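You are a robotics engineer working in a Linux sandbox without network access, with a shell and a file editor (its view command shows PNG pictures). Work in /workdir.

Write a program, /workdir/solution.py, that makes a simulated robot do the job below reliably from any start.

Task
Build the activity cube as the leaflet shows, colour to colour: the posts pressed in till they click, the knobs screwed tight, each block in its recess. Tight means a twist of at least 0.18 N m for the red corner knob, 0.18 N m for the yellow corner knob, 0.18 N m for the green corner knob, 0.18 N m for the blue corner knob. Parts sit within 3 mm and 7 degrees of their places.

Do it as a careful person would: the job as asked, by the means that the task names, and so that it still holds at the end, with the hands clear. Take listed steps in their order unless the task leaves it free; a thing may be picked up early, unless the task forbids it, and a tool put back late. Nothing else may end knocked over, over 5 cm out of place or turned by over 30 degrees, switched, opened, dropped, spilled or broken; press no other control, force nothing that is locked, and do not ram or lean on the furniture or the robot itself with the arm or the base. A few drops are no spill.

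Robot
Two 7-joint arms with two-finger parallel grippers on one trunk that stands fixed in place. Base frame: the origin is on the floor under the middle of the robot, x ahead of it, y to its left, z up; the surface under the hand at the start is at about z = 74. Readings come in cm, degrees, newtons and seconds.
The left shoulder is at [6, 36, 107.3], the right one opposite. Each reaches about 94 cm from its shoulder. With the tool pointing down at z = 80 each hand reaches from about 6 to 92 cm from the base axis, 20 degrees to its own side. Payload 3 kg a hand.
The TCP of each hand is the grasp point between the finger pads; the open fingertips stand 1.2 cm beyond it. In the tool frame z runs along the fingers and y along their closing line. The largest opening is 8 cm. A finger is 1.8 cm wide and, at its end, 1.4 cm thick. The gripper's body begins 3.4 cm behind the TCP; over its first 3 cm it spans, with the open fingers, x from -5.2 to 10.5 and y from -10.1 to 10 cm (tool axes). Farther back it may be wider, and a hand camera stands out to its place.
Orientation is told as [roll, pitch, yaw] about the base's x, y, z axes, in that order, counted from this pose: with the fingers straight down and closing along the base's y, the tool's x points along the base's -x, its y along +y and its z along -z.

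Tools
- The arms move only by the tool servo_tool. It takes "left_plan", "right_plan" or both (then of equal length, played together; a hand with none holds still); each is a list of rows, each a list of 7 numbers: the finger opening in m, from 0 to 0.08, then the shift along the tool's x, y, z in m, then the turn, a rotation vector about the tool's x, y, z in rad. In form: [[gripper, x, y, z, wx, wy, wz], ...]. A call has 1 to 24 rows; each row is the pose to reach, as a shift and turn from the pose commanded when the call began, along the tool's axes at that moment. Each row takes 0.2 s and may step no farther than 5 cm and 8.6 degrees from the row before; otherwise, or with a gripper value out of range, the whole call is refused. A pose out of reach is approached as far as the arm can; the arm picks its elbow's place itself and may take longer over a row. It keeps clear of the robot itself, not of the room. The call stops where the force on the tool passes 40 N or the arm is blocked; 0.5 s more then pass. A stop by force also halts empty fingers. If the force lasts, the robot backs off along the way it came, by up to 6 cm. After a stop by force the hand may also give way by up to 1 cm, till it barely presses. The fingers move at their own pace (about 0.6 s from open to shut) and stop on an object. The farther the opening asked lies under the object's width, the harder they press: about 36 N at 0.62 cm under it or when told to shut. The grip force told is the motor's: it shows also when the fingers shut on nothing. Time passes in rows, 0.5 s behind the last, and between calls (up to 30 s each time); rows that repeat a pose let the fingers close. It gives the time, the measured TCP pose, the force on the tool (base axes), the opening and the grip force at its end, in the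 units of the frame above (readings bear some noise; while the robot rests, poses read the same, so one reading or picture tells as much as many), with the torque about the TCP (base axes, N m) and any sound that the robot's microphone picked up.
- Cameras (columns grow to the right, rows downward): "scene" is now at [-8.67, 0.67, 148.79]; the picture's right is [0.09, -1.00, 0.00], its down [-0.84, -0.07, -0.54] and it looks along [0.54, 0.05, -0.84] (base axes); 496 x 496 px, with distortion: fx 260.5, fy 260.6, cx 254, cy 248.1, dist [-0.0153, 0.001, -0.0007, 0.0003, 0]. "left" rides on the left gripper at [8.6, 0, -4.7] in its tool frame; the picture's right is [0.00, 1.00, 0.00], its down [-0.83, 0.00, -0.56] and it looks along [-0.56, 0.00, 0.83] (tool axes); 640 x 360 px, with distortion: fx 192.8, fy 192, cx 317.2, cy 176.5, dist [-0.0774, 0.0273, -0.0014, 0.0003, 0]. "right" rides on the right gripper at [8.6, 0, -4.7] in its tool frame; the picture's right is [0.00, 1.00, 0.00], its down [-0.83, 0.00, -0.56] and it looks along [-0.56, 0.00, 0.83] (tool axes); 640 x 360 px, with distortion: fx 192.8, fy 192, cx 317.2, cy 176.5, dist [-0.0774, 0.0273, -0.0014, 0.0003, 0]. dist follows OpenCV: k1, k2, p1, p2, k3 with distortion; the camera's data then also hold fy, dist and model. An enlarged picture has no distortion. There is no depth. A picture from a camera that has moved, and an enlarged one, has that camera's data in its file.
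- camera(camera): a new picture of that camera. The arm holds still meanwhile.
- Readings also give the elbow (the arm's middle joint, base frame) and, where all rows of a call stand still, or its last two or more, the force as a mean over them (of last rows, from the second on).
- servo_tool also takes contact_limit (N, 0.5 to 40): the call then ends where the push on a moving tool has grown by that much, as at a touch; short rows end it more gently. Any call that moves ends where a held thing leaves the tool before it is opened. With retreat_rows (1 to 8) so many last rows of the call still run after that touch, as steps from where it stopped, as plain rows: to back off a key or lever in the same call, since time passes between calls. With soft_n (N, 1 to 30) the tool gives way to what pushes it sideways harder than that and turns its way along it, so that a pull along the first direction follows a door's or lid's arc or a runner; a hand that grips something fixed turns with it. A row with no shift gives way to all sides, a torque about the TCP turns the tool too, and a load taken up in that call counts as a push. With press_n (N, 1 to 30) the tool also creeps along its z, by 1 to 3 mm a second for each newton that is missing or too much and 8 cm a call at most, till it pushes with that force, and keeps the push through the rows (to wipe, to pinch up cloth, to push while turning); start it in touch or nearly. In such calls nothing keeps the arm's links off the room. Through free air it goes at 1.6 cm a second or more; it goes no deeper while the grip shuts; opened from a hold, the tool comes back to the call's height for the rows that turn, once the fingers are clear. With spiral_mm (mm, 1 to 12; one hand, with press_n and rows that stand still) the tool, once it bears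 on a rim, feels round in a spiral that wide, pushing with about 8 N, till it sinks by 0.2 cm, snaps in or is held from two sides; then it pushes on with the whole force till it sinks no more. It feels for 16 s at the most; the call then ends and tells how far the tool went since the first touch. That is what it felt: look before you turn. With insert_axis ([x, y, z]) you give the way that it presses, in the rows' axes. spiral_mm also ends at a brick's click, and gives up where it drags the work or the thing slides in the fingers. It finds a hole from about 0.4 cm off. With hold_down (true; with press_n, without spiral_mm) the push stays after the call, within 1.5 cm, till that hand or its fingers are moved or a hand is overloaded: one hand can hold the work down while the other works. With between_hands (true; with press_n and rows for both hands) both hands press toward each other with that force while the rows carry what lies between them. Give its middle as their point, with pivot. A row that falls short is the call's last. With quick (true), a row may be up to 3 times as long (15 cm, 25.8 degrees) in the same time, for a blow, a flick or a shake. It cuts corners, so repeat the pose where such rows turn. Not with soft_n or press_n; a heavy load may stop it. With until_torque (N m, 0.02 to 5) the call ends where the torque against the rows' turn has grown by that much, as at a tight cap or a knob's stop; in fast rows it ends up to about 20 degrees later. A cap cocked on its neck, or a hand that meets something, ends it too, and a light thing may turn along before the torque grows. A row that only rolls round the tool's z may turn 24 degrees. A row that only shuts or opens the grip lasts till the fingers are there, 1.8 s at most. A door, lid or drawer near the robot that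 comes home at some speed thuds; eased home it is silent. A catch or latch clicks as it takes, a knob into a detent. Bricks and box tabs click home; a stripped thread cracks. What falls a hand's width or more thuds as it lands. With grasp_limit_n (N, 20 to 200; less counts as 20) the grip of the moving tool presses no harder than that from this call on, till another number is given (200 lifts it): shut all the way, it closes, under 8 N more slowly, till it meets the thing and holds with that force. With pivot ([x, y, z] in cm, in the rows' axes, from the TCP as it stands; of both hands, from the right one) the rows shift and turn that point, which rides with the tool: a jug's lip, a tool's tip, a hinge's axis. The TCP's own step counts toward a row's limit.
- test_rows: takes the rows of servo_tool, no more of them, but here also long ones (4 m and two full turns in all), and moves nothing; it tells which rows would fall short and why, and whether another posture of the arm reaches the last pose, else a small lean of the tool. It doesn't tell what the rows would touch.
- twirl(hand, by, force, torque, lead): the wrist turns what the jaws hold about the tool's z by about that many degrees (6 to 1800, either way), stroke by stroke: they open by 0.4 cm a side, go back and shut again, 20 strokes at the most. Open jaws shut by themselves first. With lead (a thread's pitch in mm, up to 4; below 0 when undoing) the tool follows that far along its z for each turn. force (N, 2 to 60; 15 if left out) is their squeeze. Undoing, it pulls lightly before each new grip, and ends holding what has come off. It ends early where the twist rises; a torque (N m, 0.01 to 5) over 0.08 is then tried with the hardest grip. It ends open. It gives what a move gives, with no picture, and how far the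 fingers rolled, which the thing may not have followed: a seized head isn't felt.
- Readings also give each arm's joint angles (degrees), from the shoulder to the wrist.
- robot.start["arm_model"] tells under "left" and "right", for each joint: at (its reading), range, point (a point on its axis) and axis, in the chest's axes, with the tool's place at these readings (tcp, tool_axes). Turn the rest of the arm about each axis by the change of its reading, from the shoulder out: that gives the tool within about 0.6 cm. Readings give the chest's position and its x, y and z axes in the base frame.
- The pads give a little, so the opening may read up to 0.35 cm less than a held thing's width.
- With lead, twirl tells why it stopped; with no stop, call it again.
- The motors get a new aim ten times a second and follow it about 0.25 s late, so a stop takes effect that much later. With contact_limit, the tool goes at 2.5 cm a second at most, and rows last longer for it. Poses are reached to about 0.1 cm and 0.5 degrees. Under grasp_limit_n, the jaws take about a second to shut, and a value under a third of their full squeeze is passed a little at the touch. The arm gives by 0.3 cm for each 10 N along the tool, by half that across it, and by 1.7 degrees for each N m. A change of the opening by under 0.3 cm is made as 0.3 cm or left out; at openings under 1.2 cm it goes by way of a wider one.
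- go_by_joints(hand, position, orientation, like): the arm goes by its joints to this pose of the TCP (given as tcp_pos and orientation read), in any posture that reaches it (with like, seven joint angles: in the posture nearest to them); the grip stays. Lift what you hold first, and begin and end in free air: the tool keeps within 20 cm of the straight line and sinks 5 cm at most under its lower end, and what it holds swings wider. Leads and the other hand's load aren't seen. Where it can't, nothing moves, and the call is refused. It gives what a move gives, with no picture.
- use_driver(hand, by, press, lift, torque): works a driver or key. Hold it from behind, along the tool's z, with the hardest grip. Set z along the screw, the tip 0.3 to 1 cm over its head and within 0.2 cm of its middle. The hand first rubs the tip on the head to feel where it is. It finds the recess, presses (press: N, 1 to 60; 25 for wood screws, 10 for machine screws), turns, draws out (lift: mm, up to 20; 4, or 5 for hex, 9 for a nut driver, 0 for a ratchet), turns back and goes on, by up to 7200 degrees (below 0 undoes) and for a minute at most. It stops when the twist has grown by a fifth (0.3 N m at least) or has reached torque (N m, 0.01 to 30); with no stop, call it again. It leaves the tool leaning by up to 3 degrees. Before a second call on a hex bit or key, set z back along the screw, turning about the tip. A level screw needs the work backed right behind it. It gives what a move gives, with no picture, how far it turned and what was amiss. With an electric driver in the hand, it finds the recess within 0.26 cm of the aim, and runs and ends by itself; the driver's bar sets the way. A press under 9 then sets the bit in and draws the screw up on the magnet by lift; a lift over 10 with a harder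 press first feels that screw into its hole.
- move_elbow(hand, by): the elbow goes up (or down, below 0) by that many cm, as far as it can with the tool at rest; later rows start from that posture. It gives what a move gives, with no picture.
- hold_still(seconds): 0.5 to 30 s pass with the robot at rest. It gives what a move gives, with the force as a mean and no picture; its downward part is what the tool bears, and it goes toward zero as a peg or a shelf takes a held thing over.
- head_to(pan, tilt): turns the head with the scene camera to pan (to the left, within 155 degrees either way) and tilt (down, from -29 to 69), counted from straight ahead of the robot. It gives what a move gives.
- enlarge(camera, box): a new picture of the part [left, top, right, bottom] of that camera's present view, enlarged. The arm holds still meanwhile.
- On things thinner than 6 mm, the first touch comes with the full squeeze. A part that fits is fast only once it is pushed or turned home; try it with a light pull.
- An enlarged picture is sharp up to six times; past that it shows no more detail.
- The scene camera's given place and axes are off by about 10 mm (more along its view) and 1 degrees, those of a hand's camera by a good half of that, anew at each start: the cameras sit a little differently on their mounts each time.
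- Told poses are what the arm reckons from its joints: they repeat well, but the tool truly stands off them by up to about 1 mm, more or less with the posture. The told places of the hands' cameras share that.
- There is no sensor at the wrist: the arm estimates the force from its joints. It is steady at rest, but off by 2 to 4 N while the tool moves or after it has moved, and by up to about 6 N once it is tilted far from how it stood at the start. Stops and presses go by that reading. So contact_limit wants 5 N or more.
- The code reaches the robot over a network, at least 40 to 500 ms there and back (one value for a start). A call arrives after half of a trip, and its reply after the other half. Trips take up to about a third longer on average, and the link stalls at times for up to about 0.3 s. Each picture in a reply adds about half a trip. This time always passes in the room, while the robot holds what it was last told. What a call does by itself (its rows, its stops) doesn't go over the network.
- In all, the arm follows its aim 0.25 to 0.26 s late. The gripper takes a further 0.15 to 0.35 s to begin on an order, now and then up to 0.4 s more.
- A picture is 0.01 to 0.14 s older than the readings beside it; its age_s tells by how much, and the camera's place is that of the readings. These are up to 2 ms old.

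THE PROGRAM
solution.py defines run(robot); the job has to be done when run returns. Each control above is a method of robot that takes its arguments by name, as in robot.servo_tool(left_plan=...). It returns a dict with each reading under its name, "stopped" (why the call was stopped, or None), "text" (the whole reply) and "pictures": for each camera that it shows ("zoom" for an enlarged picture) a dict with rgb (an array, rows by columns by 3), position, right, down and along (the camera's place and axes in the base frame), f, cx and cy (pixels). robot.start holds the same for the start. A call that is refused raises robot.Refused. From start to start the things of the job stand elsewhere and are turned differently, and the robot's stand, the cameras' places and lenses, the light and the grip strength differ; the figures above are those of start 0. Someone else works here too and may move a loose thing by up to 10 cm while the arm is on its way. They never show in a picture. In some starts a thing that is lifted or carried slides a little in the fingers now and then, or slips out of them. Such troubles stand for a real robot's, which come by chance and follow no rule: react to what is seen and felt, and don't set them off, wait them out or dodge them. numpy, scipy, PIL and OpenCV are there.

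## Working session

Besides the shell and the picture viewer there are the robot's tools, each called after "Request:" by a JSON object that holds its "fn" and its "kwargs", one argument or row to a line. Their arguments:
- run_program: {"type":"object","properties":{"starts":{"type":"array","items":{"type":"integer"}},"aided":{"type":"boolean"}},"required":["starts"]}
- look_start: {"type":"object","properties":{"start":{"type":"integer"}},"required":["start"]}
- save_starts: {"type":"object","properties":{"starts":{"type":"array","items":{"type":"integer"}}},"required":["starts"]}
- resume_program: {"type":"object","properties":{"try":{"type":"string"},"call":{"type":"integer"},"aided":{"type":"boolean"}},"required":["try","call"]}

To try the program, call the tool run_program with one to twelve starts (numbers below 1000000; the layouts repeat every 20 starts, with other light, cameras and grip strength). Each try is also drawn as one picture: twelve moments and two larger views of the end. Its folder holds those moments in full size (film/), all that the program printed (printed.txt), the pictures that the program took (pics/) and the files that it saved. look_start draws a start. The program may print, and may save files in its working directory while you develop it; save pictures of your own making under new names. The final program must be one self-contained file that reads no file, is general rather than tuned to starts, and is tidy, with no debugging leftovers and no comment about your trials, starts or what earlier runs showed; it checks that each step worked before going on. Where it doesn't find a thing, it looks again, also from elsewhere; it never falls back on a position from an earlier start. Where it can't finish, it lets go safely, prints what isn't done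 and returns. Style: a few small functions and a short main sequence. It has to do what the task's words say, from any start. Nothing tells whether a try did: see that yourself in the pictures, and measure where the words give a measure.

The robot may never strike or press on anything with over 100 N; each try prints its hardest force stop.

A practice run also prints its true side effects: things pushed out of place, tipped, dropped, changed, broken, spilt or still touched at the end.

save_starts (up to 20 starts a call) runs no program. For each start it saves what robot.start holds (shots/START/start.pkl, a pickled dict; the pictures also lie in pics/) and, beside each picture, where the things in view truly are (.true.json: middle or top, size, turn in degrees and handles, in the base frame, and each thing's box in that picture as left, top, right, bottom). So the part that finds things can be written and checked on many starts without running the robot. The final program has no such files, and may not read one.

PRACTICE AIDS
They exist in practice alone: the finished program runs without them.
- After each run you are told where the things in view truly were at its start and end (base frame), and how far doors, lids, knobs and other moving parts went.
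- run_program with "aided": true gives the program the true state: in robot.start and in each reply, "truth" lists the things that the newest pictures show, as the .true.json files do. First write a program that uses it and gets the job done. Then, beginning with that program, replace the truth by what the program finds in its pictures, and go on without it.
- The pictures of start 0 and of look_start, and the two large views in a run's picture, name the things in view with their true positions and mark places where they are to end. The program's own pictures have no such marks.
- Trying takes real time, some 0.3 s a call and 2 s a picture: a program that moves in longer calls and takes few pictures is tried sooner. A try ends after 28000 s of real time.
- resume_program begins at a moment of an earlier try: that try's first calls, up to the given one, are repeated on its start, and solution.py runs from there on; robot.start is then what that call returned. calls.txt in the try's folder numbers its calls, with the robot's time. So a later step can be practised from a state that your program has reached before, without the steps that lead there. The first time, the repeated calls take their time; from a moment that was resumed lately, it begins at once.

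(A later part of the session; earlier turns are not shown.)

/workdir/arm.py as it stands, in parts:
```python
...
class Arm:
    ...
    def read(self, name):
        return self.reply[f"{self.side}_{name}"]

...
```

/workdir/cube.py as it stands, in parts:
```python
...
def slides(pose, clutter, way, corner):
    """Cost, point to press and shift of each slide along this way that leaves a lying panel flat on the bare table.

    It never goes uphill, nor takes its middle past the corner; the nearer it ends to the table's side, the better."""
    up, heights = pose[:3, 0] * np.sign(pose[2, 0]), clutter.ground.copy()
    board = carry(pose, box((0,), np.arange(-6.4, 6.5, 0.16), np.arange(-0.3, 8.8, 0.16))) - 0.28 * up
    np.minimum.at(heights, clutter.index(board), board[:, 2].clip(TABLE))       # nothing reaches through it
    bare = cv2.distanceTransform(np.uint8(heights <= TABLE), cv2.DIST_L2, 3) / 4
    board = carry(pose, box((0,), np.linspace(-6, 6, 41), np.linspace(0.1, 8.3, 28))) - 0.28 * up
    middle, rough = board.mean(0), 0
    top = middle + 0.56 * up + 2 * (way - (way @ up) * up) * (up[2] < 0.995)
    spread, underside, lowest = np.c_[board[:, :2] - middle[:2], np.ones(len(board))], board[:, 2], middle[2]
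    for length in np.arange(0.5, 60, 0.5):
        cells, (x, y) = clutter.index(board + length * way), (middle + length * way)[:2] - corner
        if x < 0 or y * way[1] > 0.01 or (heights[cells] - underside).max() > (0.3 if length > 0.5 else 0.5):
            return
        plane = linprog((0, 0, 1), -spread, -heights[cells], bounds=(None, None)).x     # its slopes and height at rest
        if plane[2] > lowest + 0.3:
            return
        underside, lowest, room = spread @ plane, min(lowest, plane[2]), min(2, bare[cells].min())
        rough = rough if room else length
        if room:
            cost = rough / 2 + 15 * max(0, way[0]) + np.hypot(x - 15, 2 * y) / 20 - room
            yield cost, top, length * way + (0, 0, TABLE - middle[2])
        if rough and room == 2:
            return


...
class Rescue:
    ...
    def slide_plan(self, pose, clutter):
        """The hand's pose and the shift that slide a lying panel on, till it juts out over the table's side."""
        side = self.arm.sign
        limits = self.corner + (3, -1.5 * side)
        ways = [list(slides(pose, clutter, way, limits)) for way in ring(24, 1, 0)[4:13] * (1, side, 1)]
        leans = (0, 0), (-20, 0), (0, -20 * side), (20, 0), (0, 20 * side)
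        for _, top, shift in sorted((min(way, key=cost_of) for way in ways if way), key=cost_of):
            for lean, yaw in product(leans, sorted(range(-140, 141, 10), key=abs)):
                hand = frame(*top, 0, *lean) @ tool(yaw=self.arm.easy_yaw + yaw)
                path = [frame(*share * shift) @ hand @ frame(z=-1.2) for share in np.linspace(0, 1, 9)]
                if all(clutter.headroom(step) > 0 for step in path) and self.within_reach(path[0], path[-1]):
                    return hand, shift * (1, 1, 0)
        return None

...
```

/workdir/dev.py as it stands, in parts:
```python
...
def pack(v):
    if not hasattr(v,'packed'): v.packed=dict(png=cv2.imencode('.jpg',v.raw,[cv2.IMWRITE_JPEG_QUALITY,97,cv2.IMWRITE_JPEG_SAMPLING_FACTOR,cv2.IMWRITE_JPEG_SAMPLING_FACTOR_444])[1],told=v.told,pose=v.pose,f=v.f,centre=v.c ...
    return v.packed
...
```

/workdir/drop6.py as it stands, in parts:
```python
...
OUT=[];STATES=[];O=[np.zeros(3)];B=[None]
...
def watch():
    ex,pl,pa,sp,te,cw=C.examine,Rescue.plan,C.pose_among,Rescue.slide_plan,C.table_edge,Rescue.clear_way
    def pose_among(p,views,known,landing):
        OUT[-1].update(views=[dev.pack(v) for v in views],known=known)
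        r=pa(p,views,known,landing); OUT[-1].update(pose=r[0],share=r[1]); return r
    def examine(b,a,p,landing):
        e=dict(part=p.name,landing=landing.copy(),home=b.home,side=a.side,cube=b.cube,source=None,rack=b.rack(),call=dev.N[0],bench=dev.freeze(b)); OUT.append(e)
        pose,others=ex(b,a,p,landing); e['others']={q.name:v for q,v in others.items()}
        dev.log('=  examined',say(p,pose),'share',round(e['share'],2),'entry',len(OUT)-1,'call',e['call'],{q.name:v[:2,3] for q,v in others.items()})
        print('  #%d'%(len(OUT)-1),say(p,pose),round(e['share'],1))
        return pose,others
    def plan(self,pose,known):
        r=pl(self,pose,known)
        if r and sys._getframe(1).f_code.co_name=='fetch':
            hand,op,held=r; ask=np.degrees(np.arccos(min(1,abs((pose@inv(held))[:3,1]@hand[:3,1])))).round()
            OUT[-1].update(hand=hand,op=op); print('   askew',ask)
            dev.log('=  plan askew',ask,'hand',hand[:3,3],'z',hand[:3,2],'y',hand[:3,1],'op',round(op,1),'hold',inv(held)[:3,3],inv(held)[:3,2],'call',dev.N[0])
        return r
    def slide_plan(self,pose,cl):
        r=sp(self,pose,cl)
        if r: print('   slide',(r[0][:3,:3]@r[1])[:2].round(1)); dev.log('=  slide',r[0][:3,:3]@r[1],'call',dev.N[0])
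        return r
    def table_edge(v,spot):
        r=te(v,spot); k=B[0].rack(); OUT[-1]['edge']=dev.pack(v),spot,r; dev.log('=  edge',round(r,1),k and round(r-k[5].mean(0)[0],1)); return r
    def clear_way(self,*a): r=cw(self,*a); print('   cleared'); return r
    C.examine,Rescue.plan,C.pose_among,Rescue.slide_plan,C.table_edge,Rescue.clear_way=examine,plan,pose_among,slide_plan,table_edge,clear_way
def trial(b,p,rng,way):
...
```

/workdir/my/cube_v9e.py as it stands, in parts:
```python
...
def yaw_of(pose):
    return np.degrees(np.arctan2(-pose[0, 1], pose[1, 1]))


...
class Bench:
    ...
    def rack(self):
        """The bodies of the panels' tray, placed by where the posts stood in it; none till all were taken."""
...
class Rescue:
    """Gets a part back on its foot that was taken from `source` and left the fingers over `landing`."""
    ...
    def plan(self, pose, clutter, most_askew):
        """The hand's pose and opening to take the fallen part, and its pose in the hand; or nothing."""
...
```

```bash
cd /workdir; cat my/plans2.py; time python my/plans2.py 2>&1 | cut -c1-200
```

```text
import sys,pickle,glob,time,numpy as np
sys.path.insert(0,'/workdir')
import cube as C
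from cube import *
np.set_printoptions(suppress=True,precision=1,linewidth=220)
SLOT={'purple':-9.3,'pink':-3.1,'orange':3.1,'teal':9.3}
def load(k):
    r,i=k.split(':'); return pickle.load(open(f'runs/{r.replace("_","_start")}/fallen.pkl' if r[0]=='0' else f'my/{r}.pkl','rb'))[int(i)]
def say(p,pose,o):
    c=np.vstack(bodies(p.shape[-1:],pose))
    return f"{c.mean(0)-o} sl {np.degrees(np.arccos(min(1,abs(pose[2,0])))):.0f}"
def plan(e,name='',full=False):
    p=[q for q in PARTS if q.name==e['part']][0]; b=Bench.__new__(Bench); b.home=e['home']; src=e['source']; pose=e['pose']
    if 'rack' not in e:
        b.sources={q:frame(src[0,3]-SLOT[p.colour]+x,src[1,3]-10.5) for q,x in zip(PARTS,SLOT.values())}; e['rack']=b.rack()
    o=e['rack'][5].mean(0)*(1,1,0)
    class A:
        sign=-1; easy_yaw=50; reaches=staticmethod(lambda w:True)
    t=time.process_time(); R=Rescue(b,A,p,None,None); R.corner=np.array([o[0]-23.7,b.home[1]-60])
    clutter=Clutter(bodies(e['known'],frame())+e['rack'],b.home,(R.corner[1],100))
    print(name,p.colour,say(p,pose,o),end=' | ')
    for _ in range(4):
        r=full and R.plan(pose,clutter,25)
        sl=not r and R.slide_plan(pose,clutter)
        if not sl: break
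        h,sh=sl; print('drag',sh[:2],'yaw',round(yaw_of(h)),*([h[:2,2]] if h[2,2]>-.99 else []),end=' | ')
        m=bodies(p.shape,pose)[-1].mean(0); up=pose[:3,0]*np.sign(pose[2,0])
        turn=Rotation.align_vectors([[0,0,1]],[up])[0].as_rotvec(degrees=True)
        pose=nudge([*(m+sh)[:2],TABLE+.28,*turn])@frame(*-m)@pose
        if not full and (m+sh)[1]<R.corner[1]+2.2: r=1; break
    if not r: r=R.plan(pose,clutter,53); print('ASKEW' if r else 'NO WAY',end=' ')
    if r and r!=1:
        h,op,held=r; print(f'askew {np.degrees(np.arccos(min(1,abs((pose@inv(held))[:3,1]@h[:3,1])))):.0f} z',h[:3,2],'x',h[:3,0],'hold',inv(held)[:3,3],inv(held)[:3,2],end=' ')
    print('cpu',round(time.process_time()-t),flush=True)
if __name__=='__main__':
    for k in sys.argv[1:]: plan(load(k),k,True)
    if len(sys.argv)<2:
        for i in (0,1): plan(load(f'r118:{i}'),f'r118:{i}')
        for f in sorted(glob.glob('runs/037*/fallen.pkl')+glob.glob('runs/05[567]*/fallen.pkl')):
            seen=set()
            for i,e in enumerate(pickle.load(open(f,'rb'))):
                if 'known' in e and 'panel' in e['part'] and e.get('share',0)>.4 and abs(e['pose'][2,0])>.88 and e['part'] not in seen: seen.add(e['part']); plan(e,f.split('/')[1].replace('start','')+f':{i}')
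r118:0 orange [-1.   8.3 77.2] sl 1 | drag [-19.3  -5.2] yaw 50 | drag [  0.  -28.5] yaw 50 | cpu 1
r118:1 orange [ 0.7  7.  77.3] sl 1 | drag [-21.3  -5.7] yaw 50 | drag [  0. -27.] yaw 50 | cpu 1
037_0:0 purple [-17.   12.4  75.2] sl 10 | drag [-3.5 -2. ] yaw 50 | drag [  0. -34.] yaw 50 | cpu 1
037_1:1 purple [-14.5  13.   75.4] sl 15 | drag [-6.3 -1.7] yaw 50 | drag [ 0.3 -1. ] yaw 50 | drag [  0.  -11.5] yaw 50 | drag [-0.1 -0.5] yaw 50 | NO WAY cpu 3
037_12:0 orange [13.1 10.9 76.2] sl 22 | drag [  0. -28.] yaw 50 | drag [-20.3  -5.4] yaw 50 | drag [ 0.  -1.5] yaw 50 | cpu 1
037_15:0 purple [-2.4 10.2 77.3] sl 0 | drag [-17.9  -4.8] yaw 48 [0.3 0. ] | drag [  0. -31.] yaw 50 | cpu 1
037_3:0 orange [-1.   9.1 77.2] sl 0 | drag [-19.3  -5.2] yaw 50 | drag [  0.  -26.5] yaw 50 | cpu 1
037_5:0 purple [-20.5  22.7  74.3] sl 0 | drag [-0.1 -0.5] yaw 50 | drag [ 0.  -0.5] yaw 50 | drag [ 0.  -0.5] yaw 50 | drag [ 0.  -0.5] yaw 50 | NO WAY cpu 2
037_8:0 orange [ 5.1  8.2 77. ] sl 19 | ASKEW askew 50 z [ 0.3  0.3 -0.9] x [ 0.9 -0.4  0.1] hold [0.  4.7 7. ] [-0.  -0.9 -0.3] cpu 3
055_0:0 orange [-2.7  9.2 77.3] sl 1 | drag [-17.9  -4.8] yaw 50 | drag [  0. -28.] yaw 50 | cpu 1
055_1:1 orange [10.4 20.  75.3] sl 14 | NO WAY cpu 2
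055_3:0 purple [-15.7   6.6  75.4] sl 10 | drag [-5. -0.] yaw 50 | drag [ 0.1 -0.5] yaw 50 | drag [ 0.  -0.5] yaw 50 | drag [ 0.  -0.5] yaw 50 | NO WAY cpu 3
055_4:0 teal [13.3 10.6 76. ] sl 23 | drag [  0. -27.] yaw 161 [0.3 0. ] | drag [-16.9  -9.7] yaw 50 | cpu 1
055_5:0 purple [-21.1  17.9  74.7] sl 8 | NO WAY cpu 2
055_6:2 teal [15.2  5.8 76.3] sl 23 | drag [  5.4 -20.3] yaw 120 | drag [-27.   -7.2] yaw 50 | drag [ 0.  -0.5] yaw 50 | cpu 1
055_7:0 orange [13.7  6.1 76.2] sl 19 | drag [  0.  -20.5] yaw 50 | drag [-15.6  -9. ] yaw 50 | cpu 1
055_8:0 purple [-2.4 -0.1 76.3] sl 0 | NO WAY cpu 2
055_9:1 purple [-6.8 25.5 76.3] sl 0 | NO WAY cpu 2
056_1:0 purple [-3.7  9.  77.3] sl 0 | drag [-16.9  -4.5] yaw 0 | drag [  0. -29.] yaw 50 | cpu 1
056_10:0 orange [ 8.   7.8 77.2] sl 22 | ASKEW askew 43 z [-0.5  0.1 -0.9] x [-0.4 -0.9  0.1] hold [-0.  -3.3  7. ] [ 0.   0.5 -0.9] cpu 3
056_11:0 teal [13.9 10.2 76.9] sl 11 | drag [  0. -27.] yaw 161 [0.3 0. ] | drag [-14.3  -8.2] yaw 50 | cpu 1
056_12:0 orange [-3.7  9.7 77.3] sl 1 | drag [-16.9  -4.5] yaw 50 | drag [  0. -31.] yaw 50 | cpu 1
056_2:0 orange [ 7.7  9.9 77.3] sl 1 | drag [-28.   -7.5] yaw 50 | drag [  0. -28.] yaw 50 | cpu 1
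056_3:0 purple [-17.   10.   75.1] sl 11 | drag [-3.5 -0. ] yaw 50 | drag [  0.  -32.5] yaw 50 | cpu 1
056_3:3 orange [ 9.2  8.9 77.3] sl 0 | drag [-29.5  -7.9] yaw 50 | drag [  0.  -23.5] yaw 50 | cpu 1
056_4:0 purple [-15.5  11.6  75.4] sl 14 | drag [-5.2 -3. ] yaw 50 | drag [  0.  -34.5] yaw 50 | cpu 1
056_6:0 teal [14.1 10.  77.1] sl 15 | drag [  6.5 -24.1] yaw 50 | drag [-27.5  -7.4] yaw 50 | drag [ 0. -1.] yaw 50 | cpu 1
056_6:3 purple [-15.8  10.   75.4] sl 15 | drag [-4.3 -1.2] yaw 50 | drag [  0. -31.] yaw 50 | cpu 1
056_8:0 purple [-16.    9.8  75.3] sl 11 | drag [-4.5 -0. ] yaw 50 | drag [  0.  -35.5] yaw 50 | cpu 1
056_9:0 teal [13.9  9.9 77. ] sl 12 | drag [  7.3 -12.6] yaw 42 [0.  0.3] | drag [  0. -22.] yaw 50 | cpu 1
057_13:0 purple [-15.9  11.1  75.3] sl 12 | drag [-4.8 -1.3] yaw 50 | drag [ 0.3 -1. ] yaw 50 | drag [  0.  -33.5] yaw 50 | cpu 1
057_14:0 purple [-16.1  10.8  75.3] sl 13 | drag [-4.3 -2.5] yaw 50 | drag [  0. -34.] yaw 50 | cpu 1
057_15:0 orange [-4.4 11.6 77.3] sl 0 | drag [-16.  -0.] yaw 50 | drag [  0. -37.] yaw 50 | cpu 1
057_17:0 teal [13.  10.9 76.1] sl 24 | drag [  0.  -27.5] yaw 161 [0.3 0. ] | drag [-16.   -9.2] yaw 50 | cpu 1
057_18:0 purple [-15.8  12.2  75.3] sl 13 | drag [-4.8 -2.7] yaw 50 | drag [  0. -35.] yaw 50 | cpu 1
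057_19:0 teal [12.8 10.7 76.1] sl 23 | drag [  0.  -27.5] yaw 161 [0.3 0. ] | drag [-16.   -9.2] yaw 50 | cpu 1
057_19:3 purple [-17.2   9.6  75.4] sl 8 | drag [-3.5 -2. ] yaw 50 | drag [  0.  -33.5] yaw 50 | cpu 1
057_20:0 teal [13.   8.9 76.2] sl 21 | drag [  0. -26.] yaw 180 | drag [-19.8  -5.3] yaw 50 | drag [ 0.  -0.5] yaw 50 | cpu 1
057_21:0 purple [-3.3 11.4 77.3] sl 0 | drag [-17.  -0.] yaw 0 | drag [  0. -36.] yaw 50 | cpu 1
057_23:0 orange [-3.6 11.1 77.3] sl 0 | drag [-17.  -0.] yaw 50 | drag [  0.  -33.5] yaw 50 | cpu 1
057_24:0 teal [14.3 11.  75.9] sl 15 | drag [  6.  -22.2] yaw 52 [0.  0.3] | drag [ -8.5 -14.7] yaw 50 | cpu 1
real	0m55.831s
user	0m54.208s
sys	0m0.968s
```

```bash
cd /workdir; python - <<'E'
s=open('cube.py').read()
s=s.replace("cost = rough / 2 + 15 * max(0, way[0]) + np.hypot(x - 15, 2 * y) / 20 - room","cost = 0.8 * rough + 12 * max(0, way[0]) + np.hypot(x - 15, 2 * y) / 20 - room")
s=s.replace("        if room:\n            cost = 0.8","        if room and length > 0.5:\n            cost = 0.8")
s=s.replace("limits = self.corner + (3, -1.5 * side)","limits = self.corner + (2.5, -1.5 * side)")
open('cube.py','w').write(s)
E
time python my/plans2.py 2>&1 | cut -c1-200
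```

```text
r118:0 orange [-1.   8.3 77.2] sl 1 | drag [-20.  -0.] yaw 50 | drag [  0. -34.] yaw 50 | cpu 1
r118:1 orange [ 0.7  7.  77.3] sl 1 | drag [-21.7  -5.8] yaw 50 | drag [  0. -27.] yaw 50 | cpu 1
037_0:0 purple [-17.   12.4  75.2] sl 10 | drag [-3.9 -2.2] yaw 50 | drag [  0.  -33.5] yaw 50 | cpu 1
037_1:1 purple [-14.5  13.   75.4] sl 15 | drag [-6.8 -1.8] yaw 50 | drag [ 0.3 -1. ] yaw 50 | drag [  0. -11.] yaw 50 | drag [ 0. -1.] yaw 50 | NO WAY cpu 3
037_12:0 orange [13.1 10.9 76.2] sl 22 | drag [  8.  -13.9] yaw 50 | drag [  0. -21.] yaw 50 | cpu 1
037_15:0 purple [-2.4 10.2 77.3] sl 0 | drag [-17.9  -4.8] yaw 48 [0.3 0. ] | drag [  0. -31.] yaw 50 | cpu 1
037_3:0 orange [-1.   9.1 77.2] sl 0 | drag [-19.8  -5.3] yaw 50 | drag [  0.  -26.5] yaw 50 | cpu 1
037_5:0 purple [-20.5  22.7  74.3] sl 0 | drag [-0.7 -0.7] yaw 50 | drag [ 0. -1.] yaw 50 | drag [ 0. -1.] yaw 50 | NO WAY cpu 2
037_8:0 orange [ 5.1  8.2 77. ] sl 19 | ASKEW askew 50 z [ 0.3  0.3 -0.9] x [ 0.9 -0.4  0.1] hold [0.  4.7 7. ] [-0.  -0.9 -0.3] cpu 3
055_0:0 orange [-2.7  9.2 77.3] sl 1 | drag [-18.4  -4.9] yaw 50 | drag [  0. -28.] yaw 50 | cpu 1
055_1:1 orange [10.4 20.  75.3] sl 14 | NO WAY cpu 2
055_3:0 purple [-15.7   6.6  75.4] sl 10 | drag [-5.5 -0. ] yaw 50 | drag [ 0.4 -1.4] yaw 50 | drag [  0.  -27.5] yaw 50 | cpu 1
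055_4:0 teal [13.3 10.6 76. ] sl 23 | drag [  0. -27.] yaw 161 [0.3 0. ] | drag [-16.9  -9.7] yaw 50 | cpu 1
055_5:0 purple [-21.1  17.9  74.7] sl 8 | NO WAY cpu 2
055_6:2 teal [15.2  5.8 76.3] sl 23 | drag [  6.  -10.4] yaw 120 | drag [  0. -18.] yaw 50 | cpu 1
055_7:0 orange [13.7  6.1 76.2] sl 19 | drag [  0.  -20.5] yaw 50 | drag [-15.6  -9. ] yaw 50 | cpu 1
055_8:0 purple [-2.4 -0.1 76.3] sl 0 | NO WAY cpu 2
055_9:1 purple [-6.8 25.5 76.3] sl 0 | NO WAY cpu 2
056_1:0 purple [-3.7  9.  77.3] sl 0 | drag [-17.4  -4.7] yaw 0 | drag [  0. -29.] yaw 50 | cpu 1
056_10:0 orange [ 8.   7.8 77.2] sl 22 | ASKEW askew 43 z [-0.5  0.1 -0.9] x [-0.4 -0.9  0.1] hold [-0.  -3.3  7. ] [ 0.   0.5 -0.9] cpu 3
056_11:0 teal [13.9 10.2 76.9] sl 11 | drag [  7.5 -13. ] yaw 42 [0.  0.3] | drag [  0. -22.] yaw 50 | cpu 1
056_12:0 orange [-3.7  9.7 77.3] sl 1 | drag [-17.4  -4.7] yaw 50 | drag [  0. -31.] yaw 50 | cpu 1
056_2:0 orange [ 7.7  9.9 77.3] sl 1 | drag [-28.   -7.5] yaw 50 | drag [  0. -28.] yaw 50 | cpu 1
056_3:0 purple [-17.   10.   75.1] sl 11 | drag [-3.5 -0. ] yaw 50 | drag [  0.  -32.5] yaw 50 | cpu 1
056_3:3 orange [ 9.2  8.9 77.3] sl 0 | drag [ 10.8 -18.6] yaw 50 | drag [ -3.5 -13. ] yaw 50 | cpu 1
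056_4:0 purple [-15.5  11.6  75.4] sl 14 | drag [-5.3 -1.4] yaw 50 | drag [  0. -36.] yaw 50 | cpu 1
056_6:0 teal [14.1 10.  77.1] sl 15 | drag [  6.8 -11.7] yaw 50 | drag [  0. -21.] yaw 50 | cpu 1
056_6:3 purple [-15.8  10.   75.4] sl 15 | drag [-4.3 -1.2] yaw 50 | drag [  0. -31.] yaw 50 | cpu 1
056_8:0 purple [-16.    9.8  75.3] sl 11 | drag [-5. -0.] yaw 50 | drag [  0.  -35.5] yaw 50 | cpu 1
056_9:0 teal [13.9  9.9 77. ] sl 12 | drag [  7.3 -12.6] yaw 42 [0.  0.3] | drag [  0. -22.] yaw 50 | cpu 1
057_13:0 purple [-15.9  11.1  75.3] sl 12 | drag [-4.8 -1.3] yaw 50 | drag [  0.  -34.5] yaw 50 | cpu 1
057_14:0 purple [-16.1  10.8  75.3] sl 13 | drag [-4.3 -2.5] yaw 50 | drag [  0. -34.] yaw 50 | cpu 1
057_15:0 orange [-4.4 11.6 77.3] sl 0 | drag [-16.5  -0. ] yaw 50 | drag [  0. -37.] yaw 50 | cpu 1
057_17:0 teal [13.  10.9 76.1] sl 24 | drag [  0.  -27.5] yaw 161 [0.3 0. ] | drag [-16.   -9.2] yaw 50 | cpu 2
057_18:0 purple [-15.8  12.2  75.3] sl 13 | drag [-4.8 -2.7] yaw 50 | drag [  0. -35.] yaw 50 | cpu 1
057_19:0 teal [12.8 10.7 76.1] sl 23 | drag [  0.  -27.5] yaw 161 [0.3 0. ] | drag [-16.   -9.2] yaw 50 | cpu 1
057_19:3 purple [-17.2   9.6  75.4] sl 8 | drag [-3.5 -2. ] yaw 50 | drag [  0.  -33.5] yaw 50 | cpu 1
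057_20:0 teal [13.   8.9 76.2] sl 21 | drag [  8.3 -14.3] yaw -171 [0.3 0. ] | drag [  0.  -17.5] yaw 50 | cpu 1
057_21:0 purple [-3.3 11.4 77.3] sl 0 | drag [-17.5  -0. ] yaw 0 | drag [  0. -36.] yaw 50 | cpu 1
057_23:0 orange [-3.6 11.1 77.3] sl 0 | drag [-17.5  -0. ] yaw 50 | drag [  0.  -33.5] yaw 50 | cpu 1
057_24:0 teal [14.3 11.  75.9] sl 15 | drag [  6.  -22.2] yaw 52 [0.  0.3] | drag [ -8.5 -14.7] yaw 50 | cpu 1
real	0m55.488s
user	0m53.881s
sys	0m0.937s
```

```bash
cd /workdir; python - <<'E'
s=open('drop6.py').read()
s=s.replace("ex,pl,pa,sp,te,cw=C.examine,Rescue.plan,C.pose_among,Rescue.slide_plan,C.table_edge,Rescue.clear_way","ex,pl,pa,sp,te=C.examine,Rescue.plan,C.pose_among,Rescue.slide_plan,C.table_edge")
s=s.replace("""    def plan(self,pose,known):
        r=pl(self,pose,known)""","""    def plan(self,pose,known,most):
        r=pl(self,pose,known,most); dev.log('=  planned',most,bool(r),len(self.verdicts),sum(self.verdicts.values()))""")
s=s.replace("""        if r: print('   slide',(r[0][:3,:3]@r[1])[:2].round(1)); dev.log('=  slide',r[0][:3,:3]@r[1],'call',dev.N[0])""",
"""        if r: print('   slide',r[1][:2].round(1)); dev.log('=  slide',r[1],'hand',r[0][:3,3],r[0][:3,2],round(yaw_of(r[0])),'call',dev.N[0])""")
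s=s.replace("""r=te(v,spot); k=B[0].rack(); OUT[-1]['edge']=dev.pack(v),spot,r; dev.log('=  edge',round(r,1),k and round(r-k[5].mean(0)[0],1)); return r""",
"""r=te(v,spot); OUT[-1].setdefault('edge',[]).append((dev.pack(v),spot,r)); dev.log('=  edge',r,r[:2]-B[0].home); return r""")
s=s.replace("""    def clear_way(self,*a): r=cw(self,*a); print('   cleared'); return r\n""","")
s=s.replace("C.table_edge,Rescue.clear_way=examine,plan,pose_among,slide_plan,table_edge,clear_way","C.table_edge=examine,plan,pose_among,slide_plan,table_edge")
s=s.replace("SALT=2","SALT=3")
open('drop6.py','w').write(s)
E
grep -n "clear_way" drop6.py; python -c "import drop6; drop6.watch(); print('ok')"
cp cube.py my/cube_v9e.py
printf "import sys; sys.path.insert(0,'/workdir')\nfrom drop6 import run\n" > solution.py
```

```text
ok
```

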